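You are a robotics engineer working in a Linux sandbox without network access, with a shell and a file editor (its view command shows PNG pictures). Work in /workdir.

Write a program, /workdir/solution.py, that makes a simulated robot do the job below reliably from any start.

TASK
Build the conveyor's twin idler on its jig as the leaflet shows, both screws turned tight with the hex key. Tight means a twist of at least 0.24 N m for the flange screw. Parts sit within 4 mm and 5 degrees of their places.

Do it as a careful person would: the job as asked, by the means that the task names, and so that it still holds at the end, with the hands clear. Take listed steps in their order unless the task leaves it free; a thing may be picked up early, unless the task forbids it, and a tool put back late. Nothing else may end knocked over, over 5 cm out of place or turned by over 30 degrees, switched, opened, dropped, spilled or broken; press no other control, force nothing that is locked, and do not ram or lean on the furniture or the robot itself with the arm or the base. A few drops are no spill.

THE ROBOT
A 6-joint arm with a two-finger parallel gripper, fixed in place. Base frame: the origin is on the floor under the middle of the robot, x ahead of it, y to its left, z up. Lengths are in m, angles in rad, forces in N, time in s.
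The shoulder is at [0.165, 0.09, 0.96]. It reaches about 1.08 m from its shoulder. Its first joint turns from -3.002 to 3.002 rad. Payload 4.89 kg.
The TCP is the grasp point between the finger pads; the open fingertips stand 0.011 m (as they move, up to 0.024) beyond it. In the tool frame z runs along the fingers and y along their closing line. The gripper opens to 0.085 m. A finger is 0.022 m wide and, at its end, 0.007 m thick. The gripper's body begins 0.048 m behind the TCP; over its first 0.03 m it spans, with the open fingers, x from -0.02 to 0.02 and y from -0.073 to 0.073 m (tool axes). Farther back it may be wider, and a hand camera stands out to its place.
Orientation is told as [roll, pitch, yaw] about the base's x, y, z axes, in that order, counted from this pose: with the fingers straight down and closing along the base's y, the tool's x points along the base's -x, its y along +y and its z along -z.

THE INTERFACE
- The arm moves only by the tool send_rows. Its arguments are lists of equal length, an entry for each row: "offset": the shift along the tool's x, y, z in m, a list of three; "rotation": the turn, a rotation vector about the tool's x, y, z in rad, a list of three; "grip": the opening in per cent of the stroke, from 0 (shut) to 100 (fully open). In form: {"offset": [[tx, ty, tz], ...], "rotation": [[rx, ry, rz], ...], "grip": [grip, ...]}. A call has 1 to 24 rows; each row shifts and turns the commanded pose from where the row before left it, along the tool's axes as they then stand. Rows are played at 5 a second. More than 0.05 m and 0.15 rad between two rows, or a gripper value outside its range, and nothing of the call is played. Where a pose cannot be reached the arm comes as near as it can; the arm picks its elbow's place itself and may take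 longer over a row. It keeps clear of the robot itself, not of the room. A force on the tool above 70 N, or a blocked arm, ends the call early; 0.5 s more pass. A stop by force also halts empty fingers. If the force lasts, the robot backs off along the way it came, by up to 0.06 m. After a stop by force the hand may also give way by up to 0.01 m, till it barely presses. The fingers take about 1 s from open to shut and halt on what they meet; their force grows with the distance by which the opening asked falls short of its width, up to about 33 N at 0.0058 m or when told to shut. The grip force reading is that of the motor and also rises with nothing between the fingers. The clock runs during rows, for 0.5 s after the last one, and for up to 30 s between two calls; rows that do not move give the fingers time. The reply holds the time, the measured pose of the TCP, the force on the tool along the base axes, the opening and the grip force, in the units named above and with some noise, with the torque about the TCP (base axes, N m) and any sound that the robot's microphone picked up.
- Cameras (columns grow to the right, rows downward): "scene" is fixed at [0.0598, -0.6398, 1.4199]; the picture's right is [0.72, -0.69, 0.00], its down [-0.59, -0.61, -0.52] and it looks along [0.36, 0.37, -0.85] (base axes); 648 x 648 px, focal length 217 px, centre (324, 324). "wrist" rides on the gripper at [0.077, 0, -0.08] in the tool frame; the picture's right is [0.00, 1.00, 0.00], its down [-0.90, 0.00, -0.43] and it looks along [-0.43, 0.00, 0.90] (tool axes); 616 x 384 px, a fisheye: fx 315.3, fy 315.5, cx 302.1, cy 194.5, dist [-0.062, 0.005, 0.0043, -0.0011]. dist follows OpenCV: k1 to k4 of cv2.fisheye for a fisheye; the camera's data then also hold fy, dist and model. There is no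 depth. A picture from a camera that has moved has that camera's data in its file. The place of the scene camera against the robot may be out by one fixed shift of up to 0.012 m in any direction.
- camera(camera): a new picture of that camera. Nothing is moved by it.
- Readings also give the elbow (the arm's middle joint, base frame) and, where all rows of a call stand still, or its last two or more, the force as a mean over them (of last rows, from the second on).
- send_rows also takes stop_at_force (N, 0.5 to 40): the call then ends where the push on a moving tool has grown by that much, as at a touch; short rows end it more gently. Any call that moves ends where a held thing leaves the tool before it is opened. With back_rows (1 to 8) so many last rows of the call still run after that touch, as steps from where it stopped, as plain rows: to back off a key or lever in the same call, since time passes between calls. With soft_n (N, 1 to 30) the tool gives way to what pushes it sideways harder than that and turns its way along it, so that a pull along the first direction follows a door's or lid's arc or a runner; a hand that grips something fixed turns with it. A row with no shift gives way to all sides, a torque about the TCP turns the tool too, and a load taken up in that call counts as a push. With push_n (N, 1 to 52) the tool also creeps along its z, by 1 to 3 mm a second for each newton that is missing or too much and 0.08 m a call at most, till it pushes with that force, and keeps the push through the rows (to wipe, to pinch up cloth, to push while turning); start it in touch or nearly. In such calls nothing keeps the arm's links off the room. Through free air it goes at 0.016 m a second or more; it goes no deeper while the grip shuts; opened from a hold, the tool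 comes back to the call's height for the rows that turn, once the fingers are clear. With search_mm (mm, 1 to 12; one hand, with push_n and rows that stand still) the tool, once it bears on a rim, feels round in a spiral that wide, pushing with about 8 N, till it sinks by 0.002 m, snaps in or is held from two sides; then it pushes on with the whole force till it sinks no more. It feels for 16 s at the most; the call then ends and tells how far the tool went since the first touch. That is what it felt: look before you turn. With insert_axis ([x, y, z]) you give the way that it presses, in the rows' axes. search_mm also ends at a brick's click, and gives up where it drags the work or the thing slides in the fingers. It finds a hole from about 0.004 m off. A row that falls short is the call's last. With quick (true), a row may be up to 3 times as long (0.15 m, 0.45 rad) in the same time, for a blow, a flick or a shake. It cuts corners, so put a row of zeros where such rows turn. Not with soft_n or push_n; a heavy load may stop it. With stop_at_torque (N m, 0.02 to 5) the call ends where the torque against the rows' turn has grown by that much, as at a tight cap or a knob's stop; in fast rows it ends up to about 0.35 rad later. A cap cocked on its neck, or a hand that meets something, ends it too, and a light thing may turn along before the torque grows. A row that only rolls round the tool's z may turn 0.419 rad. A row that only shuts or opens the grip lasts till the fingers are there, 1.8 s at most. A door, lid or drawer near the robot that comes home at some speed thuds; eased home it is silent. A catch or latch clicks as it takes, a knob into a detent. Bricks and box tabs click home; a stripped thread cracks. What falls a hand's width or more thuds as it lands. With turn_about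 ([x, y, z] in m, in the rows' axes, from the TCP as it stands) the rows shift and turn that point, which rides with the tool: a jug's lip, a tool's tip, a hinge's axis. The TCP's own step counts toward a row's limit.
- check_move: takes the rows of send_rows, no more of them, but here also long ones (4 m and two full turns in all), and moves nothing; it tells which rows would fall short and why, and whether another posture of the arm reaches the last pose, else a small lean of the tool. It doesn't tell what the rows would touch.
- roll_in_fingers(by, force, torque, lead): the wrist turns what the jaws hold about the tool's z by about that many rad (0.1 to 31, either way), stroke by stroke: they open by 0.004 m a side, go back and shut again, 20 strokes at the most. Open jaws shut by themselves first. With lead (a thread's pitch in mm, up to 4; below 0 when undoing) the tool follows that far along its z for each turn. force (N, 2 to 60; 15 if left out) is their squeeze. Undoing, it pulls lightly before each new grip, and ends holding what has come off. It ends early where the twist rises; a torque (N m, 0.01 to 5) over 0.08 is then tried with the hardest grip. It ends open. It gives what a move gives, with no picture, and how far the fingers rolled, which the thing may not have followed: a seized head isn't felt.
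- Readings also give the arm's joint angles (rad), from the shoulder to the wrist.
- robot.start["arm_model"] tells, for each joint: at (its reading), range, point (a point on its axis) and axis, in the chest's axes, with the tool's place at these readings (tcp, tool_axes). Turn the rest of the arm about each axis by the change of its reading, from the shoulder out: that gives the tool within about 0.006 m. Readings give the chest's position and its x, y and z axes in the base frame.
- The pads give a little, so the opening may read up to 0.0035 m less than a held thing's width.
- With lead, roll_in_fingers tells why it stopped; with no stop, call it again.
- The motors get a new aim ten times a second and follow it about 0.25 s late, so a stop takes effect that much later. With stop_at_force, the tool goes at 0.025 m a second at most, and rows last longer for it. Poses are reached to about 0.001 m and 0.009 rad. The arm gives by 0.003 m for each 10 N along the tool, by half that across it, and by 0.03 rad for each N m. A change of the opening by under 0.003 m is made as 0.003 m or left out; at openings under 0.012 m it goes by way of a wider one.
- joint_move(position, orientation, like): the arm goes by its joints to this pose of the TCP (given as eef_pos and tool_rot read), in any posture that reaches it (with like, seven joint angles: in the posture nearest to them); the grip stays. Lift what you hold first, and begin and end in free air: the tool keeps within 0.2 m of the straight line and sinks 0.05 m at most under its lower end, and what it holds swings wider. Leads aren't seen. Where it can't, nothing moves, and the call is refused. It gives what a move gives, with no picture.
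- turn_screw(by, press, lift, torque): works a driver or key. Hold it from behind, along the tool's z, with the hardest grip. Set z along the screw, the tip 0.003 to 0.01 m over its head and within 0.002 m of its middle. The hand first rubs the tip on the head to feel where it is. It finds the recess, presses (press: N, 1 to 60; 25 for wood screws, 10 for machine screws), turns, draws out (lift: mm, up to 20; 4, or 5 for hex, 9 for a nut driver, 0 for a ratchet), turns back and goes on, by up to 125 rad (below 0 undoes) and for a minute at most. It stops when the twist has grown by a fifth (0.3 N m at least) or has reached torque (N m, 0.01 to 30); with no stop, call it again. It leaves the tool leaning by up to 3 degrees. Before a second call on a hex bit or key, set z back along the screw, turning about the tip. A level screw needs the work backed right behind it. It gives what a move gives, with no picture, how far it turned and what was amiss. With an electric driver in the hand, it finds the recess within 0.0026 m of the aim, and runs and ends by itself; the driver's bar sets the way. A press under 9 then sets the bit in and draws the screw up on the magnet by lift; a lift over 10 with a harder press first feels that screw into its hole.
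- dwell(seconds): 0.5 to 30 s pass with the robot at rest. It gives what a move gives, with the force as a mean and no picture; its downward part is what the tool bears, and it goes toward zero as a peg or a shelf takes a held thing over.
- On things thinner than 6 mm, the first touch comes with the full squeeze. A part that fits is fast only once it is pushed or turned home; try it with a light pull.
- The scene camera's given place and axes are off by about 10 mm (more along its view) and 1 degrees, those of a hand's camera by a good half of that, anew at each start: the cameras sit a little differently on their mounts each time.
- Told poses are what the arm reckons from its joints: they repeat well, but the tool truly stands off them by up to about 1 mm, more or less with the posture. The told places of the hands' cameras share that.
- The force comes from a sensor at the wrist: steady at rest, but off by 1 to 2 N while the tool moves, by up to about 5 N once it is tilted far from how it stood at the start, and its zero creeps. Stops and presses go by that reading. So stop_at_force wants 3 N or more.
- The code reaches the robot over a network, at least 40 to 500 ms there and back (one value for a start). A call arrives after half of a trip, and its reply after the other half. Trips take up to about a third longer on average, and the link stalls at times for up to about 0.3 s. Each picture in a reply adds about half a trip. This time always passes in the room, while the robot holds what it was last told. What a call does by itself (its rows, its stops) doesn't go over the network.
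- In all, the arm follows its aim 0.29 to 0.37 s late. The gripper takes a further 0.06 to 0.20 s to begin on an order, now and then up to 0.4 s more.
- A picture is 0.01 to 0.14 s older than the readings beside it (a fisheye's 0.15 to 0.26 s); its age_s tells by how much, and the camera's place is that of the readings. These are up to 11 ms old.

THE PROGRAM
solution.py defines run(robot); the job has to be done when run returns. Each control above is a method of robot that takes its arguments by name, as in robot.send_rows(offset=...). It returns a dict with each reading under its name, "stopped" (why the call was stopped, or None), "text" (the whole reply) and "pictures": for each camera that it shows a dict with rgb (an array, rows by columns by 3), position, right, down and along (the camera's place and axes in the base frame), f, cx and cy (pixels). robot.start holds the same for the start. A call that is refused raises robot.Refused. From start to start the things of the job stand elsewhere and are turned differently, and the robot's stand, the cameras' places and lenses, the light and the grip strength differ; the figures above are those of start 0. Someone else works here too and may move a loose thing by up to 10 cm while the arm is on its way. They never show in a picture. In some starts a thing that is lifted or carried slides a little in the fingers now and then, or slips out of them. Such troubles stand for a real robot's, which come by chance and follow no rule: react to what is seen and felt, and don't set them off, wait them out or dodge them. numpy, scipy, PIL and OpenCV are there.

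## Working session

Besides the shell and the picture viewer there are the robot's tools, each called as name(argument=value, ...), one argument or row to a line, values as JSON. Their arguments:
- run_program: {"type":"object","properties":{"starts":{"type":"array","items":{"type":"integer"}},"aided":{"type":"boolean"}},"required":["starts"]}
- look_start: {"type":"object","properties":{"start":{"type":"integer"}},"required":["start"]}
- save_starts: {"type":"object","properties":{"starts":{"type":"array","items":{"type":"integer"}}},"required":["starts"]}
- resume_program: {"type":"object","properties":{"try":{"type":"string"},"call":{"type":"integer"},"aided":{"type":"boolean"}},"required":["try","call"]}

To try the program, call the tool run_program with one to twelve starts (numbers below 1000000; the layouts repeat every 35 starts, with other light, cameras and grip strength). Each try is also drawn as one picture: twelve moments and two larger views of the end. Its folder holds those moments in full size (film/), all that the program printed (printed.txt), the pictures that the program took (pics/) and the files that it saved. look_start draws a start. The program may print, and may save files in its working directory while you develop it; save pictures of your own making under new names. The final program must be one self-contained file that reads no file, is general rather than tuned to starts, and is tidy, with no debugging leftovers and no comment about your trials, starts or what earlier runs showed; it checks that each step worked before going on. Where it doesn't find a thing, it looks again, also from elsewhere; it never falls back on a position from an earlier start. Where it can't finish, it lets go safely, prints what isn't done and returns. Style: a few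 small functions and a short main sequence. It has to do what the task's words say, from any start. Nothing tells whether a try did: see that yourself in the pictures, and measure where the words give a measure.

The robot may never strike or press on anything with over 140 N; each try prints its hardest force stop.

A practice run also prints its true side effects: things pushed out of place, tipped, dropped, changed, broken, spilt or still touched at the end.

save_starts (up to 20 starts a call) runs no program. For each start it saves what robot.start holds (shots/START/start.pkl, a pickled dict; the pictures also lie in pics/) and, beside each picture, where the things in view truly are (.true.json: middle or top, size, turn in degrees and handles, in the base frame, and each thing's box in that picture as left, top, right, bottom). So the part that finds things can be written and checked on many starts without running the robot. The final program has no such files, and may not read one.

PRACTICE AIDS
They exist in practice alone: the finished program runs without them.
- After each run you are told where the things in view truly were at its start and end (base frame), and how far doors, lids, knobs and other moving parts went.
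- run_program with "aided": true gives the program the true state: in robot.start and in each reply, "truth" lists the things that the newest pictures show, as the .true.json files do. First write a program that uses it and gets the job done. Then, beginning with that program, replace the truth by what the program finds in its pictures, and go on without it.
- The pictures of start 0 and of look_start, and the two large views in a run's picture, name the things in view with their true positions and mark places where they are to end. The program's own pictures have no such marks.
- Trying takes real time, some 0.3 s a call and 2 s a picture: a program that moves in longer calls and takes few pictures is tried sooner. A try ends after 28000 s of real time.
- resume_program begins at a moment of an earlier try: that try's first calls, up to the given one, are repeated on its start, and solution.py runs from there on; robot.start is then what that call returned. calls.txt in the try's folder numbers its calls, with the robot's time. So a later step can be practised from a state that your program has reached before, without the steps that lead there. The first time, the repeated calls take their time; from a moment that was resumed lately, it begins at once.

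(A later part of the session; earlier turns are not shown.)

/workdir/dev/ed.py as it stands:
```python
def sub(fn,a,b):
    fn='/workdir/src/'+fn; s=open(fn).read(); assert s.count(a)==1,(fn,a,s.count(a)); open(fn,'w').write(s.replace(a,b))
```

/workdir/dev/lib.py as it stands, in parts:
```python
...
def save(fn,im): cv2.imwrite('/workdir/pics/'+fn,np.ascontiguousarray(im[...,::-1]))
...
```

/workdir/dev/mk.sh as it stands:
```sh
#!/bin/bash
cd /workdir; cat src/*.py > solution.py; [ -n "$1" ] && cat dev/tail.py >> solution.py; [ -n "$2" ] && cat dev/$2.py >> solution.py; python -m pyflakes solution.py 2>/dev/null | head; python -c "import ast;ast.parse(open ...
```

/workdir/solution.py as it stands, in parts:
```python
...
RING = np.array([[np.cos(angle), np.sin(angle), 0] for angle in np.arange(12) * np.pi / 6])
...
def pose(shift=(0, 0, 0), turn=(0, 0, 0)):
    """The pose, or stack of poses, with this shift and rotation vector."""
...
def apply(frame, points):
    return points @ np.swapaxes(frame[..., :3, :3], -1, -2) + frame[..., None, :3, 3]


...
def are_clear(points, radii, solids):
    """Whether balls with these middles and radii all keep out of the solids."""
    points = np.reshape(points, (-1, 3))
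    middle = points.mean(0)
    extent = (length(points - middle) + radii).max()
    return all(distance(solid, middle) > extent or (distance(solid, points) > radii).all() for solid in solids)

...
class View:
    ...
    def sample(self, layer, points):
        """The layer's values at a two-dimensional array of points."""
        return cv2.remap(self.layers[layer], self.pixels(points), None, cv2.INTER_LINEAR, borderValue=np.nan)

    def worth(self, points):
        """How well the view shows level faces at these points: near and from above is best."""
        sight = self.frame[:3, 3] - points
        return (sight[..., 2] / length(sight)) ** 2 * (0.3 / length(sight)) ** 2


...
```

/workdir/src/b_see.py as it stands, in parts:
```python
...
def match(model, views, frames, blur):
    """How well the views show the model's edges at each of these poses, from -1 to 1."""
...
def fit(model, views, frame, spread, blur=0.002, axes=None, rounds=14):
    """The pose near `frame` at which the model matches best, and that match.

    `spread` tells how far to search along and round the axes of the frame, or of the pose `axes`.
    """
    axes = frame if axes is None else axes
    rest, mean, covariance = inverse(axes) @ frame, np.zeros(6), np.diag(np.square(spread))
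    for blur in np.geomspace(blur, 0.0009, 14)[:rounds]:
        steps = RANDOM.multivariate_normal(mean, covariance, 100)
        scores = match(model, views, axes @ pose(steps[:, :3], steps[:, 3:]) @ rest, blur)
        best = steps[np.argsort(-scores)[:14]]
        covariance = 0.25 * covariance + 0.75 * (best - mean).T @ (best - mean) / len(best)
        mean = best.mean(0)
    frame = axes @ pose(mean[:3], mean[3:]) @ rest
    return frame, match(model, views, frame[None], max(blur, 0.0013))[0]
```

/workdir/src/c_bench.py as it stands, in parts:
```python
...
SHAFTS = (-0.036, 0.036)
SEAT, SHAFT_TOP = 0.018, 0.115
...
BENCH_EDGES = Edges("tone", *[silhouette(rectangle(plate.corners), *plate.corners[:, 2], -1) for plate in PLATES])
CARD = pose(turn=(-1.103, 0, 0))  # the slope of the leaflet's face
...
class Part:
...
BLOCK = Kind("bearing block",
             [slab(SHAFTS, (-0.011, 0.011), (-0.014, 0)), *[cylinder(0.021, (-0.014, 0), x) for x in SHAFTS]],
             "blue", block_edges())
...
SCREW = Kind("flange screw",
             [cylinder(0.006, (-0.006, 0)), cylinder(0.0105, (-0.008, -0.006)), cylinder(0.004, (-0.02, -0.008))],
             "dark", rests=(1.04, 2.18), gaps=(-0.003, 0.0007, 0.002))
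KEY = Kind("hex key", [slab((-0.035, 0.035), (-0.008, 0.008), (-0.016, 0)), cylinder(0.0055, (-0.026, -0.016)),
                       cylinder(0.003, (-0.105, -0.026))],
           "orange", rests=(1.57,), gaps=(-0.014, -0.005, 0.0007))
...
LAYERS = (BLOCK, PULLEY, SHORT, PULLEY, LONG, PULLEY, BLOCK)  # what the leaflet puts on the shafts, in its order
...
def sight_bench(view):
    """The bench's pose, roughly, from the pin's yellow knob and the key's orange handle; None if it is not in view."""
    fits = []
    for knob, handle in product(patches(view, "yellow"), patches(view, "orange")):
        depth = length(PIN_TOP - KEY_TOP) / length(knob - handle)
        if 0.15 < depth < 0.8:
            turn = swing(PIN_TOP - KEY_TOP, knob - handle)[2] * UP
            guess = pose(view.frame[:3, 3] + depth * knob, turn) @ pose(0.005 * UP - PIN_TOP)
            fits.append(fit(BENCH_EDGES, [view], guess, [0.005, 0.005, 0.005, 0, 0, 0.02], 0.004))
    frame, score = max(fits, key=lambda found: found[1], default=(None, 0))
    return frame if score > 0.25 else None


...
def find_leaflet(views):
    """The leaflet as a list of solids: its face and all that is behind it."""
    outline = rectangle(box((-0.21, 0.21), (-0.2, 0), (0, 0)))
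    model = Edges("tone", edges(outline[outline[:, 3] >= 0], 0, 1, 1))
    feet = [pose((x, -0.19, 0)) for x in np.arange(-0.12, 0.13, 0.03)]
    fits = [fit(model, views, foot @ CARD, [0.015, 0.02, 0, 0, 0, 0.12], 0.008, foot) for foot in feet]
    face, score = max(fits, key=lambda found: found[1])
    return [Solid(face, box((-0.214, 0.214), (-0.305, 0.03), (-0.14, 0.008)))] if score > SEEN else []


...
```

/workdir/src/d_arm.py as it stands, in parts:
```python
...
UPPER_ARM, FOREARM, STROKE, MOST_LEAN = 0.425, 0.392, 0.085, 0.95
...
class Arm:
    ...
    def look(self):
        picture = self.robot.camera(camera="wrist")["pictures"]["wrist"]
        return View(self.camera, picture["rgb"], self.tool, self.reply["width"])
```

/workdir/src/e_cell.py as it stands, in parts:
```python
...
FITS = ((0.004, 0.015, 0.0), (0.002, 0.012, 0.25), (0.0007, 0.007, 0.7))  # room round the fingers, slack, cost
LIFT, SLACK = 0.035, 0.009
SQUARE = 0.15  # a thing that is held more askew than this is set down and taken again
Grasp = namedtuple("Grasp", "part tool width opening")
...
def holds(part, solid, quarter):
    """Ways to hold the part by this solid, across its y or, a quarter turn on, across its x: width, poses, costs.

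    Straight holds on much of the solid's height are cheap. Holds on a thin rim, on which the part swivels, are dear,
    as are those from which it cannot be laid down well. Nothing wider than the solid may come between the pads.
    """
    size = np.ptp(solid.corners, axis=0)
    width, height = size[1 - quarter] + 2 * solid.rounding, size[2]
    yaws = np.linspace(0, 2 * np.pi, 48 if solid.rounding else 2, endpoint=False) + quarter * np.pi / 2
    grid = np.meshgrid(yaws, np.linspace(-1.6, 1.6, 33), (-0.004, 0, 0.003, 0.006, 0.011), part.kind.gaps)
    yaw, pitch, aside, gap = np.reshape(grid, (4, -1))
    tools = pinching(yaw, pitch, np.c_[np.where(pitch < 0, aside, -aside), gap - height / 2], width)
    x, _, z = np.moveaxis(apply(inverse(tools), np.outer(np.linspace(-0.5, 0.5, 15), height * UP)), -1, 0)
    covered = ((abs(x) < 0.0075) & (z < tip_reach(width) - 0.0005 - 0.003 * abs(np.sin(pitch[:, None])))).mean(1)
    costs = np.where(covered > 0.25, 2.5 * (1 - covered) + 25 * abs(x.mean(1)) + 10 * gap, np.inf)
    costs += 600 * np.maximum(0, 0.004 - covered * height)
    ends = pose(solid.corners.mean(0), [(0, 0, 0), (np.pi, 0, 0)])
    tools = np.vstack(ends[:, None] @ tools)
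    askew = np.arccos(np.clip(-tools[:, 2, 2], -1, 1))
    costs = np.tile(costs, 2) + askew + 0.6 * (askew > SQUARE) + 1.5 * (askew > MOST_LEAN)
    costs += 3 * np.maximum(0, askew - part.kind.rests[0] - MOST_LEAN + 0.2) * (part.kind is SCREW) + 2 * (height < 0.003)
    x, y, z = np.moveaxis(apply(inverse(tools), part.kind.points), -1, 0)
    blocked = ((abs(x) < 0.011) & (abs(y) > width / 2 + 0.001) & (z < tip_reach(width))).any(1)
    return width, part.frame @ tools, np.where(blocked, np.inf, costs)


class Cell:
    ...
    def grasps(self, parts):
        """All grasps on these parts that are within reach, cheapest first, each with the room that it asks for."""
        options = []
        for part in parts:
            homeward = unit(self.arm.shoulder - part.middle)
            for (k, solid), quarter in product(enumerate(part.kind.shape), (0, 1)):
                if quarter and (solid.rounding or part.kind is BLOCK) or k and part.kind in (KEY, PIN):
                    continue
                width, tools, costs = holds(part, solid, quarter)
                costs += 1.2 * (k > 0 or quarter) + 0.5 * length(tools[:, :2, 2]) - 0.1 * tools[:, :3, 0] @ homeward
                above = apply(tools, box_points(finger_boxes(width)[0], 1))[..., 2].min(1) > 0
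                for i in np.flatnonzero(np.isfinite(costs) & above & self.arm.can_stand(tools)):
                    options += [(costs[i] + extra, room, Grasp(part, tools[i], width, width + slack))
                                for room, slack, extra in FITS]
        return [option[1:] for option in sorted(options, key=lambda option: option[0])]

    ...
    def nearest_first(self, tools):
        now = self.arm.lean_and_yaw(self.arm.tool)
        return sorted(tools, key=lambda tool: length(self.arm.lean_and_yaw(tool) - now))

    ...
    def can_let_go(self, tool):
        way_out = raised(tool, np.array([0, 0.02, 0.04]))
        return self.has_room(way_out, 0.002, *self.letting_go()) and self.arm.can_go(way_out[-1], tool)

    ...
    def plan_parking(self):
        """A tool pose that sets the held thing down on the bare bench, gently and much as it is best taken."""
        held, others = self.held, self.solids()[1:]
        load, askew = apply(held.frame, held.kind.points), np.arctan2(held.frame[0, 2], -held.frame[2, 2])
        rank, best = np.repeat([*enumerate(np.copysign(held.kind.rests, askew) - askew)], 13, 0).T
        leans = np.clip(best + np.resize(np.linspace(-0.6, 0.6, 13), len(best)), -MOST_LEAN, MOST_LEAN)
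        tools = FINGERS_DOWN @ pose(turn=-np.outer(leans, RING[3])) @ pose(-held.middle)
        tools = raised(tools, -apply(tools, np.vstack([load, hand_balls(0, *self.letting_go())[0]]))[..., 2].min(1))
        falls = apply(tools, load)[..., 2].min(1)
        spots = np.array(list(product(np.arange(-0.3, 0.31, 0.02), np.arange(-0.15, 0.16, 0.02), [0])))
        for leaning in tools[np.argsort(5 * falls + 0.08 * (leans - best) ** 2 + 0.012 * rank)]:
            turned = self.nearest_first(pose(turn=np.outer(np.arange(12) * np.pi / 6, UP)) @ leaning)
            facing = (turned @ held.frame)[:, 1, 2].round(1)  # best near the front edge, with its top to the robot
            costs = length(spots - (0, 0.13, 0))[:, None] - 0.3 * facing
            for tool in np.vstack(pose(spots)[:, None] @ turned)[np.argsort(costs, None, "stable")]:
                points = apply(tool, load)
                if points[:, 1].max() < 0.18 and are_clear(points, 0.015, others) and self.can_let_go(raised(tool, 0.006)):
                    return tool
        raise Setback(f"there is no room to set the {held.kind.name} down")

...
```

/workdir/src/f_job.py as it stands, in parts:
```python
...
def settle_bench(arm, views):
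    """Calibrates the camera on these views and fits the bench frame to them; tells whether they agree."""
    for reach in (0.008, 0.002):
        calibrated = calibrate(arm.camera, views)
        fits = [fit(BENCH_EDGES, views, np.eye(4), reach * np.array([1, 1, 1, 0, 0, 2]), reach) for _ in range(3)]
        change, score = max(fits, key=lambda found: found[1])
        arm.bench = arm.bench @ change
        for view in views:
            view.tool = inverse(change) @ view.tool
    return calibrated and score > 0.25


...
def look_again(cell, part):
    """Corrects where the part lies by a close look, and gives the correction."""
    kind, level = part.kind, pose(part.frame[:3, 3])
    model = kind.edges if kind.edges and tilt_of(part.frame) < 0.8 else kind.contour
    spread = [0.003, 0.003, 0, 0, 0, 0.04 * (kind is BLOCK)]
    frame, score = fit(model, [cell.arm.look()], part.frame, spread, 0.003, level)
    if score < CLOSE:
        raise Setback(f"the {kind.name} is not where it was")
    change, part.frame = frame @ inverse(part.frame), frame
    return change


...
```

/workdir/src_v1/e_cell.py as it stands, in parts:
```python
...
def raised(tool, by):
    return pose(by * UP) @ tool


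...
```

```bash
cd /workdir/dev && python - <<'EOF'
from ed import sub
sub('b_see.py', """    return frame, match(model, views, frame[None], max(blur, 0.0013))[0]
""", """    return frame, match(model, views, frame[None], max(blur, 0.0013))[0]


def best_fit(fits):
    return max(fits, key=lambda found: found[1], default=(None, 0))
""")
sub('c_bench.py', "frame, score = max(fits, key=lambda found: found[1], default=(None, 0))", "frame, score = best_fit(fits)")
sub('c_bench.py', """    fits = [fit(model, views, foot @ CARD, [0.015, 0.02, 0, 0, 0, 0.12], 0.008, foot) for foot in feet]
    face, score = max(fits, key=lambda found: found[1])
""", """    face, score = best_fit(fit(model, views, foot @ CARD, [0.015, 0.02, 0, 0, 0, 0.12], 0.008, foot) for foot in feet)
""")
sub('f_job.py', """        fits = [fit(BENCH_EDGES, views, np.eye(4), reach * np.array([1, 1, 1, 0, 0, 2]), reach) for _ in range(3)]
        change, score = max(fits, key=lambda found: found[1])
""", """        spread = reach * np.array([1, 1, 1, 0, 0, 2])
        change, score = best_fit(fit(BENCH_EDGES, views, np.eye(4), spread, reach) for _ in range(3))
""")
sub('f_job.py', """    spread = [0.003, 0.003, 0, 0, 0, 0.04 * (kind is BLOCK)]
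    frame, score = fit(model, [cell.arm.look()], part.frame, spread, 0.003, level)
""", """    views, spread = [cell.arm.look()], [0.003, 0.003, 0, 0, 0, 0.04 * (kind is BLOCK)]
    frame, score = best_fit(fit(model, views, part.frame, spread, blur, level) for blur in (0.0015, 0.003))
""")
sub('e_cell.py', "Grasp(part, tools[i], width, width + slack))", "Grasp(part, tools[i], width, max(width + slack, NARROWEST)))")
sub('e_cell.py', "LIFT, SLACK = 0.035, 0.009\n", "LIFT, SLACK, NARROWEST = 0.035, 0.009, 0.024  # even the narrowest opening clears a screw's flange\n")
EOF
cd ..; dev/mk.sh; awk 'length>120{print FILENAME":"FNR": "length": "$0}' src/*.py | cut -c1-190
```

```text
1327 solution.py
src/c_bench.py:92: 121: STACK = [Part(kind, pose((x, 0, SEAT + rise))) for kind, rise in zip(LAYERS, np.cumsum([kind.height for kind in LAYERS]))
src/c_bench.py:121: 124:     worths = [view.worth(point) * np.isfinite(view.sample("tone", point + 0.02 * RING[None])).mean() ** 3 for view in views]
src/c_bench.py:239: 124:         parts = [Part(kind, *fit(kind.contour, views, part.frame, spread, 0.0025, rounds=rounds)) for part in parts[:count]]
src/d_arm.py:57: 121:         joints.append(shoulder + along * way + np.sqrt(np.maximum(0, UPPER_ARM ** 2 - along ** 2)) * np.cross(way, side))
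src/e_cell.py:47: 122:     costs += 3 * np.maximum(0, askew - part.kind.rests[0] - MOST_LEAN + 0.2) * (part.kind is SCREW) + 2 * (height < 0.003)
src/e_cell.py:149: 131:         for short, tool in product(np.arange(0, min(most, 0.025), 0.002), tools if aim.kind is KEY else self.nearest_first(tools)):
src/e_cell.py:181: 123:                 if points[:, 1].max() < 0.18 and are_clear(points, 0.015, others) and self.can_let_go(raised(tool, 0.006)):
src/e_cell.py:195: 132:             if not (abs(middle + push) < (0.33, 0.14, 1)).all() or not are_clear(np.linspace(middle, middle + push), 0.002, others):
```

```bash
cd /workdir/dev && export OMP_NUM_THREADS=1 && python - <<'EOF'
from ed import sub
sub('c_bench.py', """STACK = [Part(kind, pose((x, 0, SEAT + rise))) for kind, rise in zip(LAYERS, np.cumsum([kind.height for kind in LAYERS]))
         for x in ((0,) if kind is BLOCK else SHAFTS)]""", """TOPS = SEAT + np.cumsum([kind.height for kind in LAYERS])
STACK = [Part(kind, pose((x, 0, top))) for kind, top in zip(LAYERS, TOPS) for x in ((0,) if kind is BLOCK else SHAFTS)]""")
sub('c_bench.py', """    worths = [view.worth(point) * np.isfinite(view.sample("tone", point + 0.02 * RING[None])).mean() ** 3 for view in views]
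""", """    around = point + 0.02 * RING[None]
    worths = [view.worth(point) * np.isfinite(view.sample("tone", around)).mean() ** 3 for view in views]
""")
sub('c_bench.py', """        parts = [Part(kind, *fit(kind.contour, views, part.frame, spread, 0.0025, rounds=rounds)) for part in parts[:count]]
        for part in parts:
""", """        parts = parts[:count]
        for part in parts:
            part.frame, part.score = fit(kind.contour, views, part.frame, spread, 0.0025, rounds=rounds)
""")
sub('d_arm.py', """        joints.append(shoulder + along * way + np.sqrt(np.maximum(0, UPPER_ARM ** 2 - along ** 2)) * np.cross(way, side))
""", """        across = np.sqrt(np.maximum(0, UPPER_ARM ** 2 - along ** 2))
        joints.append(shoulder + along * way + across * np.cross(way, side))
""")
sub('e_cell.py', """    costs = np.tile(costs, 2) + askew + 0.6 * (askew > SQUARE) + 1.5 * (askew > MOST_LEAN)
    costs += 3 * np.maximum(0, askew - part.kind.rests[0] - MOST_LEAN + 0.2) * (part.kind is SCREW) + 2 * (height < 0.003)
""", """    costs = np.tile(costs, 2) + askew + 0.6 * (askew > SQUARE) + 1.5 * (askew > MOST_LEAN) + 2 * (height < 0.003)
    costs += 3 * np.maximum(0, askew - part.kind.rests[0] - MOST_LEAN + 0.2) * (part.kind is SCREW)
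""")
sub('e_cell.py', """        for short, tool in product(np.arange(0, min(most, 0.025), 0.002), tools if aim.kind is KEY else self.nearest_first(tools)):
""", """        if aim.kind is not KEY:  # the key goes back the way round that it was
            tools = self.nearest_first(tools)
        for short, tool in product(np.arange(0, min(most, 0.025), 0.002), tools):
""")
sub('e_cell.py', """                points = apply(tool, load)
                if points[:, 1].max() < 0.18 and are_clear(points, 0.015, others) and self.can_let_go(raised(tool, 0.006)):
""", """                points = apply(tool, load)
                is_free = points[:, 1].max() < 0.18 and are_clear(points, 0.015, others)
                if is_free and self.can_let_go(raised(tool, 0.006)):
""")
sub('e_cell.py', """            if not (abs(middle + push) < (0.33, 0.14, 1)).all() or not are_clear(np.linspace(middle, middle + push), 0.002, others):
""", """            track = np.linspace(middle, middle + push)
            if (abs(track[-1]) > (0.33, 0.14, 1)).any() or not are_clear(track, 0.002, others):
""")
EOF
cd ..; dev/mk.sh; awk 'length>120{print FILENAME":"FNR": "length}' src/*.py; python - <<'EOF'
import ast,re
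src=open('/workdir/solution.py').read(); t=ast.parse(src)
names=set()
for n in ast.walk(t):
    if isinstance(n,(ast.FunctionDef,ast.ClassDef)): names.add(n.name)
for n in t.body:
    if isinstance(n,ast.Assign):
        for x in ast.walk(n.targets[0]):
            if isinstance(x,ast.Name): names.add(x.id)
print('unused',[n for n in names if len(re.findall(r'\b'+n+r'\b',src))<2])
print('longest',sorted([(n.end_lineno-n.lineno+1,n.name) for n in ast.walk(t) if isinstance(n,ast.FunctionDef)])[-6:])
EOF
cd dev; (timeout 500 python t_dry.py 0 > /tmp/dry0.txt 2>&1 & timeout 500 python t_dry.py 1 > /tmp/dry1.txt 2>&1; wait); cat /tmp/dry0.txt /tmp/dry1.txt | sed 's/clear //g; s/p0 //g; s/guard pin short 0.002 //; s/keyz -0.0061 //g; s/[0-9]*s$//' | tr '\n' ' '; python t_y2.py | cut -c1-140 | head -4
```

```text
1334 solution.py
unused ['run', '__post_init__']
longest [(20, 'calibrate'), (20, 'plan_parking'), (21, 'tighten'), (24, 'holds'), (24, 'plan_shove'), (24, 'track_corners')]
0  2  4  6  8  10  12  14  16  18  20  22  24  26  28  30  32  34  1  3  5  7  9  11  13  15  17  19  21  23  25  27  29  31  33  0 0.12 0 0:  w 12 pitch 0 tip-axis [[0, -5], [0, 1]] slack 15 lean 0.0 park tilt 54 fall -0.0 1s
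0 0.12 60 0:  w 12 pitch 92 tip-axis [[6, -4], [12, -4]] slack 15 lean 0.55 park tilt 60 fall 0.0 1s
0 0.12 60 3:  w 12 pitch 6 tip-axis [[0, -4], [0, 2]] slack 12 lean 0.95 park tilt 60 fall 0.0 0s
0 0.12 125 0:  w 8 pitch 94 tip-axis [[-13, -4], [-1, -5]] slack 16 lean 0.54 park tilt 77 fall 0.7 1s
```

```bash
cd /workdir && dev/mk.sh && cp solution.py keep/sol_030.py
grep -c "" solution.py; grep -n "open(\|pickle\|truth\|imwrite" solution.py
```

```text
1334 solution.py
1334
```

run_program(
  starts=[113,114,115,116,117,118,124,125,126,127,128,129],
  aided=false,
)

```text
start 113: the program ran to its end; ended at 1256 s after 629 calls; force stops 0; side effects: none; picture: runs/030_start113/film.png
truly, at the start (base frame, m): bearing block middle [0.514, -0.32, 0.737], turned -62.0 degrees; belt pulley middle [0.681, -0.022, 0.726], turned -167.0 degrees; belt pulley middle [0.818, -0.18, 0.726], turned 6.0 degrees; short spacer middle [0.763, -0.245, 0.724], turned 124.0 degrees; short spacer middle [0.817, 0.016, 0.73], turned -33.0 degrees; belt pulley middle [0.942, 0.089, 0.726], turned 56.0 degrees; belt pulley middle [0.767, -0.032, 0.731], turned -63.0 degrees; long spacer middle [0.608, -0.044, 0.73], turned 101.0 degrees; long spacer middle [1.001, -0.046, 0.73], turned 129.0 degrees; belt pulley middle [0.912, -0.137, 0.726], turned 51.0 degrees; belt pulley middle [0.63, -0.176, 0.732], turned 176.0 degrees; bearing block middle [0.608, -0.406, 0.727], turned -97.0 degrees; guard pin middle [0.702, 0.061, 0.774], turned -135.0 degrees; flange screw middle [0.532, -0.13, 0.754], turned -135.0 degrees; flange screw middle [0.504, -0.158, 0.754], turned -135.0 degrees
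truly, at the end (base frame, m): bearing block middle [0.716, -0.115, 0.826], turned -135.0 degrees; belt pulley middle [0.742, -0.09, 0.758], turned -167.0 degrees; belt pulley middle [0.742, -0.09, 0.78], turned 6.0 degrees; belt pulley middle [0.69, -0.141, 0.813], turned 55.0 degrees; belt pulley middle [0.742, -0.09, 0.813], turned -47.0 degrees; long spacer middle [0.691, -0.141, 0.797], turned 100.0 degrees; long spacer middle [0.742, -0.09, 0.797], turned 144.0 degrees; belt pulley middle [0.691, -0.141, 0.78], turned 51.0 degrees; belt pulley middle [0.691, -0.141, 0.758], turned -178.0 degrees; bearing block middle [0.717, -0.115, 0.745], turned -135.0 degrees; guard pin middle [0.716, -0.115, 0.795], turned -134.0 degrees; flange screw middle [0.691, -0.141, 0.833], turned -126.0 degrees; flange screw middle [0.742, -0.09, 0.833], turned -118.0 degrees; t-handle hex key middle [0.466, -0.194, 0.777], turned -45.0 degrees; leaflet middle [0.971, -0.302, 0.853], turned -129.0 degrees

start 114: the program ran to its end; ended at 1618 s after 772 calls; force stops 0; side effects: none; picture: runs/030_start114/film.png
truly, at the start (base frame, m): bearing block middle [0.627, -0.374, 0.741], turned 32.0 degrees; belt pulley middle [0.802, -0.29, 0.726], turned 27.0 degrees; belt pulley middle [0.864, 0.055, 0.73], turned 26.0 degrees; short spacer middle [0.816, -0.184, 0.73], turned -84.0 degrees; short spacer middle [0.833, -0.337, 0.724], turned 13.0 degrees; belt pulley middle [0.666, -0.127, 0.726], turned -160.0 degrees; belt pulley middle [1.063, -0.125, 0.726], turned 133.0 degrees; long spacer middle [0.665, -0.265, 0.733], turned 92.0 degrees; long spacer middle [0.704, -0.44, 0.73], turned -97.0 degrees; belt pulley middle [0.982, 0.005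, 0.726], turned -146.0 degrees; belt pulley middle [0.442, -0.319, 0.726], turned 58.0 degrees; bearing block middle [0.737, -0.35, 0.732], turned 135.0 degrees; guard pin middle [0.737, -0.045, 0.774], turned -135.0 degrees; flange screw middle [0.568, -0.236, 0.754], turned -135.0 degrees; flange screw middle [0.539, -0.264, 0.754], turned -135.0 degrees
truly, at the end (base frame, m): bearing block middle [0.752, -0.222, 0.826], turned 45.0 degrees; belt pulley middle [0.777, -0.196, 0.758], turned 36.0 degrees; belt pulley middle [0.727, -0.247, 0.813], turned 86.0 degrees; belt pulley middle [0.726, -0.247, 0.758], turned -159.0 degrees; belt pulley middle [0.777, -0.196, 0.813], turned 123.0 degrees; long spacer middle [0.777, -0.196, 0.797], turned 95.0 degrees; long spacer middle [0.726, -0.247, 0.797], turned -99.0 degrees; belt pulley middle [0.777, -0.196, 0.78], turned -146.0 degrees; belt pulley middle [0.726, -0.247, 0.78], turned 30.0 degrees; bearing block middle [0.751, -0.222, 0.745], turned 45.0 degrees; guard pin middle [0.752, -0.222, 0.795], turned -138.0 degrees; flange screw middle [0.726, -0.247, 0.833], turned -124.0 degrees; flange screw middle [0.777, -0.196, 0.833], turned -119.0 degrees; t-handle hex key middle [0.504, -0.299, 0.777], turned -45.0 degrees; leaflet middle [0.97, -0.421, 0.853], turned -139.0 degrees
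Setback: the pulley is not where it was
Setback: the arm was stopped: stopped in row 8: the held thing left the tool; the commanded pose is now the measured one

start 115: the program ran to its end; ended at 1380 s after 697 calls; force stops 0; side effects: none; picture: runs/030_start115/film.png
truly, at the start (base frame, m): bearing block middle [0.368, -0.518, 0.731], turned 47.0 degrees; belt pulley middle [0.648, -0.583, 0.732], turned 166.0 degrees; belt pulley middle [0.308, -0.681, 0.726], turned 168.0 degrees; short spacer middle [0.284, -0.581, 0.728], turned -171.0 degrees; short spacer middle [0.581, -0.622, 0.73], turned -152.0 degrees; belt pulley middle [0.67, -0.433, 0.726], turned -114.0 degrees; belt pulley middle [0.552, -0.451, 0.726], turned -88.0 degrees; long spacer middle [0.468, -0.405, 0.73], turned -119.0 degrees; long spacer middle [0.527, -0.704, 0.73], turned -10.0 degrees; belt pulley middle [0.412, -0.698, 0.726], turned 25.0 degrees; belt pulley middle [0.098, -0.519, 0.732], turned -153.0 degrees; bearing block middle [0.089, -0.693, 0.73], turned -80.0 degrees; guard pin middle [0.49, -0.453, 0.774], turned -180.0 degrees; flange screw middle [0.235, -0.468, 0.754], turned -180.0 degrees; flange screw middle [0.195, -0.468, 0.754], turned -180.0 degrees; t-handle hex key middle [0.145, -0.468, 0.776], turned -90.0 degrees
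truly, at the end (base frame, m): bearing block middle [0.375, -0.588, 0.826], turned 0.0 degrees; belt pulley middle [0.411, -0.588, 0.758], turned 174.0 degrees; belt pulley middle [0.339, -0.588, 0.758], turned -114.0 degrees; belt pulley middle [0.411, -0.588, 0.78], turned -89.0 degrees; belt pulley middle [0.339, -0.588, 0.78], turned 24.0 degrees; bearing block middle [0.375, -0.588, 0.745], turned 0.0 degrees; guard pin middle [0.375, -0.588, 0.795], turned -180.0 degrees; flange screw middle [0.339, -0.588, 0.833], turned -173.0 degrees; flange screw middle [0.411, -0.588, 0.833], turned -179.0 degrees; t-handle hex key middle [0.145, -0.468, 0.777], turned -90.0 degrees; leaflet middle [0.429, -0.863, 0.853], turned 174.0 degrees
Setback: the short spacer is not where it was

start 116: the program ran to its end; ended at 1706 s after 824 calls; force stops 0; side effects: none; picture: runs/030_start116/film.png
truly, at the start (base frame, m): bearing block middle [0.459, -0.301, 0.731], turned 170.0 degrees; belt pulley middle [1.06, -0.048, 0.726], turned 135.0 degrees; belt pulley middle [0.949, -0.084, 0.726], turned -85.0 degrees; short spacer middle [0.72, -0.029, 0.724], turned 85.0 degrees; short spacer middle [0.74, -0.214, 0.724], turned 128.0 degrees; belt pulley middle [0.979, 0.043, 0.729], turned -79.0 degrees; belt pulley middle [0.75, -0.137, 0.732], turned 148.0 degrees; long spacer middle [1.029, -0.003, 0.73], turned 82.0 degrees; long spacer middle [0.804, 0.184, 0.73], turned 98.0 degrees; belt pulley middle [0.897, -0.008, 0.732], turned 59.0 degrees; belt pulley middle [0.503, -0.072, 0.726], turned -101.0 degrees; bearing block middle [0.642, -0.078, 0.731], turned -4.0 degrees; guard pin middle [0.702, 0.061, 0.774], turned -135.0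 degrees; flange screw middle [0.532, -0.13, 0.754], turned -135.0 degrees; flange screw middle [0.504, -0.158, 0.754], turned -135.0 degrees
truly, at the end (base frame, m): bearing block middle [0.716, -0.116, 0.826], turned -135.0 degrees; belt pulley middle [0.742, -0.09, 0.813], turned 149.0 degrees; belt pulley middle [0.691, -0.141, 0.758], turned -85.0 degrees; belt pulley middle [0.691, -0.141, 0.813], turned -88.0 degrees; belt pulley middle [0.741, -0.09, 0.758], turned 139.0 degrees; long spacer middle [0.742, -0.09, 0.797], turned 65.0 degrees; long spacer middle [0.691, -0.141, 0.797], turned 97.0 degrees; belt pulley middle [0.742, -0.09, 0.78], turned 29.0 degrees; belt pulley middle [0.691, -0.141, 0.78], turned -91.0 degrees; bearing block middle [0.717, -0.116, 0.745], turned 45.0 degrees; guard pin middle [0.716, -0.115, 0.795], turned -134.0 degrees; flange screw middle [0.691, -0.141, 0.833], turned -127.0 degrees; flange screw middle [0.742, -0.09, 0.833], turned -78.0 degrees; t-handle hex key middle [0.468, -0.195, 0.777], turned -45.0 degrees; leaflet middle [0.957, -0.323, 0.853], turned -145.0 degrees
Setback: the arm was stopped: stopped in row 5: the held thing left the tool; the commanded pose is now the measured one
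Setback: the flange screw has slipped out of the fingers

start 117: the program ran to its end; ended at 1515 s after 673 calls; force stops 0; side effects: none; picture: runs/030_start117/film.png
truly, at the start (base frame, m): bearing block middle [0.388, -0.568, 0.727], turned -175.0 degrees; belt pulley middle [0.68, -0.544, 0.726], turned 44.0 degrees; belt pulley middle [0.639, -0.645, 0.732], turned 36.0 degrees; short spacer middle [0.453, -0.508, 0.724], turned -95.0 degrees; short spacer middle [0.463, -0.739, 0.728], turned -31.0 degrees; belt pulley middle [0.739, -0.654, 0.726], turned -81.0 degrees; belt pulley middle [0.534, -0.833, 0.726], turned 67.0 degrees; long spacer middle [0.712, -0.707, 0.734], turned -170.0 degrees; long spacer middle [0.627, -0.796, 0.734], turned 35.0 degrees; belt pulley middle [0.313, -0.65, 0.732], turned 123.0 degrees; belt pulley middle [0.422, -0.645, 0.732], turned -134.0 degrees; bearing block middle [0.492, -0.614, 0.731], turned 90.0 degrees; guard pin middle [0.54, -0.553, 0.774], turned -180.0 degrees; flange screw middle [0.285, -0.568, 0.754], turned -180.0 degrees; flange screw middle [0.245, -0.568, 0.754], turned -180.0 degrees; t-handle hex key middle [0.195, -0.568, 0.776], turned -90.0 degrees
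truly, at the end (base frame, m): bearing block middle [0.425, -0.688, 0.826], turned 180.0 degrees; belt pulley middle [0.461, -0.688, 0.758], turned 46.0 degrees; belt pulley middle [0.389, -0.688, 0.758], turned 32.0 degrees; long spacer middle [0.461, -0.688, 0.797], turned 45.0 degrees; belt pulley middle [0.389, -0.688, 0.78], turned 132.0 degrees; belt pulley middle [0.461, -0.688, 0.78], turned -104.0 degrees; bearing block middle [0.425, -0.688, 0.745], turned 0.0 degrees; guard pin middle [0.426, -0.688, 0.795], turned 179.0 degrees; flange screw middle [0.389, -0.688, 0.833], turned -169.0 degrees; flange screw middle [0.461, -0.688, 0.833], turned -162.0 degrees; t-handle hex key middle [0.196, -0.568, 0.777], turned -90.0 degrees; leaflet middle [0.425, -0.978, 0.853], turned 179.0 degrees

start 118: the program ran to its end; ended at 1148 s after 606 calls; force stops 0; side effects: none; picture: runs/030_start118/film.png
truly, at the start (base frame, m): bearing block middle [0.302, -0.564, 0.739], turned -152.0 degrees; belt pulley middle [0.551, -0.426, 0.726], turned 74.0 degrees; belt pulley middle [0.434, -0.564, 0.732], turned 74.0 degrees; short spacer middle [0.476, -0.481, 0.724], turned -67.0 degrees; short spacer middle [0.582, -0.727, 0.724], turned 146.0 degrees; belt pulley middle [0.782, -0.739, 0.726], turned 71.0 degrees; belt pulley middle [0.42, -0.491, 0.729], turned -107.0 degrees; long spacer middle [0.8, -0.44, 0.73], turned -37.0 degrees; long spacer middle [0.524, -0.53, 0.73], turned 131.0 degrees; belt pulley middle [0.521, -0.687, 0.726], turned -89.0 degrees; belt pulley middle [0.411, -0.746, 0.726], turned 58.0 degrees; bearing block middle [0.227, -0.702, 0.73], turned -126.0 degrees; guard pin middle [0.64, -0.453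, 0.774], turned -180.0 degrees; flange screw middle [0.385, -0.468, 0.754], turned -180.0 degrees; flange screw middle [0.345, -0.468, 0.754], turned -180.0 degrees
truly, at the end (base frame, m): bearing block middle [0.525, -0.588, 0.826], turned -180.0 degrees; belt pulley middle [0.561, -0.588, 0.758], turned 70.0 degrees; belt pulley middle [0.489, -0.588, 0.758], turned 76.0 degrees; belt pulley middle [0.489, -0.588, 0.78], turned -104.0 degrees; belt pulley middle [0.561, -0.588, 0.78], turned 66.0 degrees; bearing block middle [0.525, -0.588, 0.745], turned 180.0 degrees; guard pin middle [0.526, -0.587, 0.795], turned -179.0 degrees; flange screw middle [0.489, -0.588, 0.833], turned 164.0 degrees; flange screw middle [0.561, -0.588, 0.833], turned -162.0 degrees; t-handle hex key middle [0.293, -0.468, 0.777], turned -90.0 degrees; leaflet middle [0.514, -0.901, 0.853], turned -175.0 degrees

start 124: the program ran to its end; ended at 1718 s after 861 calls; force stops 0; side effects: none; picture: runs/030_start124/film.png
truly, at the start (base frame, m): bearing block middle [0.306, -0.494, 0.733], turned -152.0 degrees; belt pulley middle [0.706, -0.517, 0.726], turned -105.0 degrees; belt pulley middle [0.447, -0.51, 0.732], turned 93.0 degrees; short spacer middle [0.485, -0.63, 0.73], turned -85.0 degrees; short spacer middle [0.593, -0.675, 0.724], turned 155.0 degrees; belt pulley middle [0.596, -0.563, 0.732], turned -92.0 degrees; belt pulley middle [0.706, -0.67, 0.726], turned 83.0 degrees; long spacer middle [0.4, -0.363, 0.73], turned -25.0 degrees; long spacer middle [0.526, -0.676, 0.73], turned -66.0 degrees; belt pulley middle [0.555, -0.394, 0.726], turned 111.0 degrees; belt pulley middle [0.169, -0.615, 0.73], turned 147.0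 degrees; bearing block middle [0.294, -0.617, 0.73], turned 49.0 degrees; guard pin middle [0.49, -0.403, 0.774], turned -180.0 degrees; flange screw middle [0.235, -0.418, 0.754], turned -180.0 degrees; flange screw middle [0.195, -0.418, 0.754], turned -180.0 degrees
truly, at the end (base frame, m): bearing block middle [0.376, -0.538, 0.826], turned -180.0 degrees; belt pulley middle [0.339, -0.538, 0.758], turned -111.0 degrees; belt pulley middle [0.339, -0.538, 0.78], turned -92.0 degrees; long spacer middle [0.411, -0.538, 0.797], turned -25.0 degrees; belt pulley middle [0.411, -0.538, 0.758], turned 111.0 degrees; belt pulley middle [0.411, -0.538, 0.78], turned 162.0 degrees; bearing block middle [0.375, -0.538, 0.745], turned 0.0 degrees; guard pin middle [0.375, -0.538, 0.795], turned -180.0 degrees; flange screw middle [0.339, -0.538, 0.833], turned -170.0 degrees; flange screw middle [0.411, -0.538, 0.833], turned -161.0 degrees; t-handle hex key middle [0.147, -0.416, 0.777], turned -90.0 degrees; leaflet middle [0.452, -0.838, 0.853], turned -171.0 degrees
Setback: the hand has no room to put the bearing block in
Setback: the arm was stopped: stopped in row 5: the held thing left the tool; the commanded pose is now the measured one
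Setback: the pulley is not where it was

start 125: the program ran to its end; ended at 1206 s after 627 calls; force stops 0; side effects: none; picture: runs/030_start125/film.png
truly, at the start (base frame, m): bearing block middle [0.535, -0.469, 0.73], turned 165.0 degrees; belt pulley middle [0.652, -0.674, 0.726], turned -101.0 degrees; belt pulley middle [0.512, -0.666, 0.726], turned -73.0 degrees; short spacer middle [0.529, -0.608, 0.724], turned 164.0 degrees; short spacer middle [0.764, -0.553, 0.728], turned -10.0 degrees; belt pulley middle [0.346, -0.54, 0.732], turned -53.0 degrees; belt pulley middle [0.682, -0.401, 0.726], turned 161.0 degrees; long spacer middle [0.792, -0.438, 0.73], turned 49.0 degrees; long spacer middle [0.455, -0.639, 0.73], turned -64.0 degrees; belt pulley middle [0.626, -0.552, 0.732], turned -14.0 degrees; belt pulley middle [0.426, -0.404, 0.726], turned 12.0 degrees; bearing block middle [0.132, -0.515, 0.73], turned 146.0 degrees; guard pin middle [0.59, -0.403, 0.774], turned -180.0 degrees; flange screw middle [0.335, -0.418, 0.754], turned -180.0 degrees; flange screw middle [0.295, -0.418, 0.754], turned -180.0 degrees
truly, at the end (base frame, m): bearing block middle [0.475, -0.538, 0.826], turned -180.0 degrees; belt pulley middle [0.439, -0.538, 0.758], turned -96.0 degrees; belt pulley middle [0.511, -0.538, 0.758], turned -67.0 degrees; belt pulley middle [0.511, -0.538, 0.78], turned 161.0 degrees; belt pulley middle [0.439, -0.538, 0.78], turned -15.0 degrees; bearing block middle [0.475, -0.538, 0.745], turned 180.0 degrees; guard pin middle [0.475, -0.539, 0.795], turned -177.0 degrees; flange screw middle [0.439, -0.538, 0.833], turned -174.0 degrees; flange screw middle [0.511, -0.538, 0.833], turned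 -163.0 degrees; t-handle hex key middle [0.245, -0.418, 0.777], turned -90.0 degrees; leaflet middle [0.414, -0.841, 0.853], turned 171.0 degrees

start 126: the program ran to its end; ended at 1255 s after 645 calls; force stops 0; side effects: none; picture: runs/030_start126/film.png
truly, at the start (base frame, m): bearing block middle [0.187, -0.655, 0.741], turned -180.0 degrees; belt pulley middle [0.68, -0.583, 0.726], turned -108.0 degrees; belt pulley middle [0.533, -0.752, 0.732], turned 85.0 degrees; short spacer middle [0.354, -0.793, 0.724], turned 143.0 degrees; short spacer middle [0.416, -0.543, 0.724], turned -155.0 degrees; belt pulley middle [0.336, -0.582, 0.726], turned 66.0 degrees; belt pulley middle [0.644, -0.83, 0.726], turned -151.0 degrees; long spacer middle [0.5, -0.84, 0.73], turned 20.0 degrees; long spacer middle [0.41, -0.834, 0.73], turned -61.0 degrees; belt pulley middle [0.4, -0.646, 0.732], turned -151.0 degrees; belt pulley middle [0.074, -0.659, 0.732], turned -69.0 degrees; bearing block middle [0.247, -0.752, 0.735], turned -51.0 degrees; guard pin middle [0.49, -0.553, 0.774], turned -180.0 degrees; flange screw middle [0.235, -0.568, 0.754], turned -180.0 degrees; flange screw middle [0.195, -0.568, 0.754], turned -180.0 degrees; teal plug middle [-0.17, -0.749, 0.727], turned 89.0 degrees
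truly, at the end (base frame, m): bearing block middle [0.375, -0.688, 0.745], turned -180.0 degrees; belt pulley middle [0.411, -0.688, 0.78], turned -108.0 degrees; belt pulley middle [0.339, -0.688, 0.78], turned 84.0 degrees; belt pulley middle [0.411, -0.688, 0.758], turned 78.0 degrees; long spacer middle [0.411, -0.688, 0.797], turned 19.0 degrees; belt pulley middle [0.339, -0.688, 0.758], turned -140.0 degrees; bearing block middle [0.375, -0.688, 0.826], turned 0.0 degrees; guard pin middle [0.375, -0.688, 0.795], turned 179.0 degrees; flange screw middle [0.339, -0.688, 0.833], turned -155.0 degrees; flange screw middle [0.411, -0.688, 0.833], turned -164.0 degrees; t-handle hex key middle [0.145, -0.568, 0.777], turned -90.0 degrees; leaflet middle [0.47, -0.98, 0.853], turned -178.0 degrees

start 127: the program ran to its end; ended at 2067 s after 922 calls; force stops 0; side effects: none; picture: runs/030_start127/film.png
truly, at the start (base frame, m): bearing block middle [0.323, -0.653, 0.739], turned -52.0 degrees; belt pulley middle [0.755, -0.479, 0.726], turned -145.0 degrees; belt pulley middle [0.801, -0.632, 0.726], turned -60.0 degrees; short spacer middle [0.583, -0.791, 0.724], turned -2.0 degrees; short spacer middle [0.625, -0.742, 0.729], turned -12.0 degrees; belt pulley middle [0.648, -0.679, 0.732], turned -117.0 degrees; belt pulley middle [0.526, -0.688, 0.731], turned 62.0 degrees; long spacer middle [0.763, -0.694, 0.733], turned -16.0 degrees; long spacer middle [0.388, -0.767, 0.73], turned -2.0 degrees; belt pulley middle [0.497, -0.532, 0.726], turned -61.0 degrees; belt pulley middle [0.202, -0.744, 0.726], turned 151.0 degrees; bearing block middle [0.403, -0.508, 0.727], turned 88.0 degrees; guard pin middle [0.59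, -0.503, 0.774], turned -180.0 degrees; flange screw middle [0.335, -0.518, 0.754], turned -180.0 degrees; flange screw middle [0.295, -0.518, 0.754], turned -180.0 degrees
truly, at the end (base frame, m): bearing block middle [0.475, -0.638, 0.745], turned 0.0 degrees; belt pulley middle [0.511, -0.638, 0.758], turned -141.0 degrees; belt pulley middle [0.439, -0.638, 0.758], turned -119.0 degrees; belt pulley middle [0.439, -0.638, 0.78], turned -62.0 degrees; belt pulley middle [0.511, -0.638, 0.78], turned 173.0 degrees; bearing block middle [0.475, -0.638, 0.826], turned 0.0 degrees; guard pin middle [0.475, -0.638, 0.795], turned 180.0 degrees; flange screw middle [0.439, -0.638, 0.833], turned 158.0 degrees; flange screw middle [0.511, -0.638, 0.833], turned 14.0 degrees; t-handle hex key middle [0.242, -0.518, 0.777], turned -90.0 degrees; leaflet middle [0.464, -0.937, 0.853], turned 174.0 degrees
Setback: the arm was stopped: stopped in row 6: the held thing left the tool; the commanded pose is now the measured one
Setback: the hex key does not go into its place

start 128: the program ran to its end; ended at 1326 s after 661 calls; force stops 0; side effects: none; picture: runs/030_start128/film.png
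truly, at the start (base frame, m): bearing block middle [0.103, -0.653, 0.74], turned 155.0 degrees; belt pulley middle [0.622, -0.478, 0.726], turned -154.0 degrees; belt pulley middle [0.237, -0.614, 0.732], turned 28.0 degrees; short spacer middle [0.243, -0.755, 0.724], turned -18.0 degrees; short spacer middle [0.644, -0.675, 0.724], turned -142.0 degrees; belt pulley middle [0.516, -0.481, 0.726], turned -170.0 degrees; belt pulley middle [0.63, -0.58, 0.726], turned -138.0 degrees; long spacer middle [0.47, -0.794, 0.73], turned 36.0 degrees; long spacer middle [0.327, -0.498, 0.73], turned 159.0 degrees; belt pulley middle [0.379, -0.765, 0.726], turned 96.0 degrees; belt pulley middle [0.262, -0.527, 0.726], turned 21.0 degrees; bearing block middle [0.449, -0.606, 0.736], turned 144.0 degrees; guard pin middle [0.44, -0.503, 0.774], turned -180.0 degrees; flange screw middle [0.185, -0.518, 0.754], turned -180.0 degrees; flange screw middle [0.145, -0.518, 0.754], turned -180.0 degrees; t-handle hex key middle [0.095, -0.518, 0.776], turned -90.0 degrees
truly, at the end (base frame, m): bearing block middle [0.325, -0.638, 0.826], turned 180.0 degrees; belt pulley middle [0.361, -0.638, 0.758], turned -152.0 degrees; belt pulley middle [0.289, -0.638, 0.78], turned 20.0 degrees; long spacer middle [0.361, -0.638, 0.797], turned 157.0 degrees; belt pulley middle [0.289, -0.638, 0.758], turned 107.0 degrees; belt pulley middle [0.361, -0.638, 0.78], turned 20.0 degrees; bearing block middle [0.325, -0.638, 0.745], turned -180.0 degrees; guard pin middle [0.326, -0.638, 0.795], turned 180.0 degrees; flange screw middle [0.289, -0.638, 0.833], turned -156.0 degrees; flange screw middle [0.361, -0.638, 0.833], turned -163.0 degrees; t-handle hex key middle [0.093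, -0.516, 0.777], turned -90.0 degrees; leaflet middle [0.361, -0.94, 0.853], turned 179.0 degrees
Setback: the arm was stopped: stopped in row 3: the held thing left the tool; the commanded pose is now the measured one

start 129: the program ran to its end; ended at 1460 s after 689 calls; force stops 0; side effects: none; picture: runs/030_start129/film.png
truly, at the start (base frame, m): bearing block middle [0.478, -0.509, 0.73], turned -151.0 degrees; belt pulley middle [0.701, -0.184, 0.726], turned -102.0 degrees; belt pulley middle [0.587, -0.263, 0.729], turned 45.0 degrees; short spacer middle [0.628, -0.191, 0.724], turned 79.0 degrees; short spacer middle [1.083, -0.179, 0.724], turned -66.0 degrees; belt pulley middle [0.82, -0.012, 0.726], turned 98.0 degrees; belt pulley middle [0.662, -0.118, 0.726], turned 137.0 degrees; long spacer middle [0.758, -0.205, 0.73], turned 150.0 degrees; long spacer middle [1.009, -0.09, 0.73], turned -80.0 degrees; belt pulley middle [0.932, -0.316, 0.726], turned 109.0 degrees; belt pulley middle [0.668, -0.287, 0.726], turned 64.0 degrees; bearing block middle [0.768, -0.394, 0.73], turned 48.0 degrees; guard pin middle [0.737, -0.115, 0.774], turned -135.0 degrees; flange screw middle [0.568, -0.306, 0.754], turned -135.0 degrees; flange screw middle [0.54, -0.334, 0.754], turned -135.0 degrees; t-handle hex key middle [0.504, -0.37, 0.776], turned -45.0 degrees
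truly, at the end (base frame, m): bearing block middle [0.752, -0.292, 0.745], turned -135.0 degrees; belt pulley middle [0.777, -0.266, 0.758], turned -108.0 degrees; belt pulley middle [0.726, -0.317, 0.758], turned 104.0 degrees; belt pulley middle [0.777, -0.267, 0.78], turned 151.0 degrees; belt pulley middle [0.726, -0.318, 0.78], turned 72.0 degrees; bearing block middle [0.752, -0.292, 0.826], turned 45.0 degrees; guard pin middle [0.752, -0.292, 0.795], turned -138.0 degrees; flange screw middle [0.726, -0.317, 0.833], turned -110.0 degrees; flange screw middle [0.777, -0.267, 0.833], turned -118.0 degrees; t-handle hex key middle [0.504, -0.368, 0.777], turned -45.0 degrees; leaflet middle [1.021, -0.454, 0.853], turned -140.0 degrees
Setback: the pulley is not where it was
```

```bash
cd /workdir
python - <<'EOF'
from PIL import Image, ImageDraw
S=[113,114,115,116,117,118,124,125,126,127,128,129]
c=Image.new('RGB',(4*384,3*240))
for i,s in enumerate(S):
    im=Image.open(f'runs/030_start{s}/film.png'); w,h=im.size; im=im.crop((w//2,int(h*0.6),w,h)).resize((384,240)); ImageDraw.Draw(im).text((4,226),str(s),fill='white'); c.paste(im,(i%4*384,i//4*240))
c.save('pics/ends.png')
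EOF
grep -c Stopped runs/030_start*/printed.txt | tr '\n' ' '
```

```text
runs/030_start113/printed.txt:0 runs/030_start114/printed.txt:0 runs/030_start115/printed.txt:0 runs/030_start116/printed.txt:0 runs/030_start117/printed.txt:0 runs/030_start118/printed.txt:0 runs/030_start124/printed.txt:0 runs/030_start125/printed.txt:0 runs/030_start126/printed.txt:0 runs/030_start127/printed.txt:0 runs/030_start128/printed.txt:0 runs/030_start129/printed.txt:0 
```

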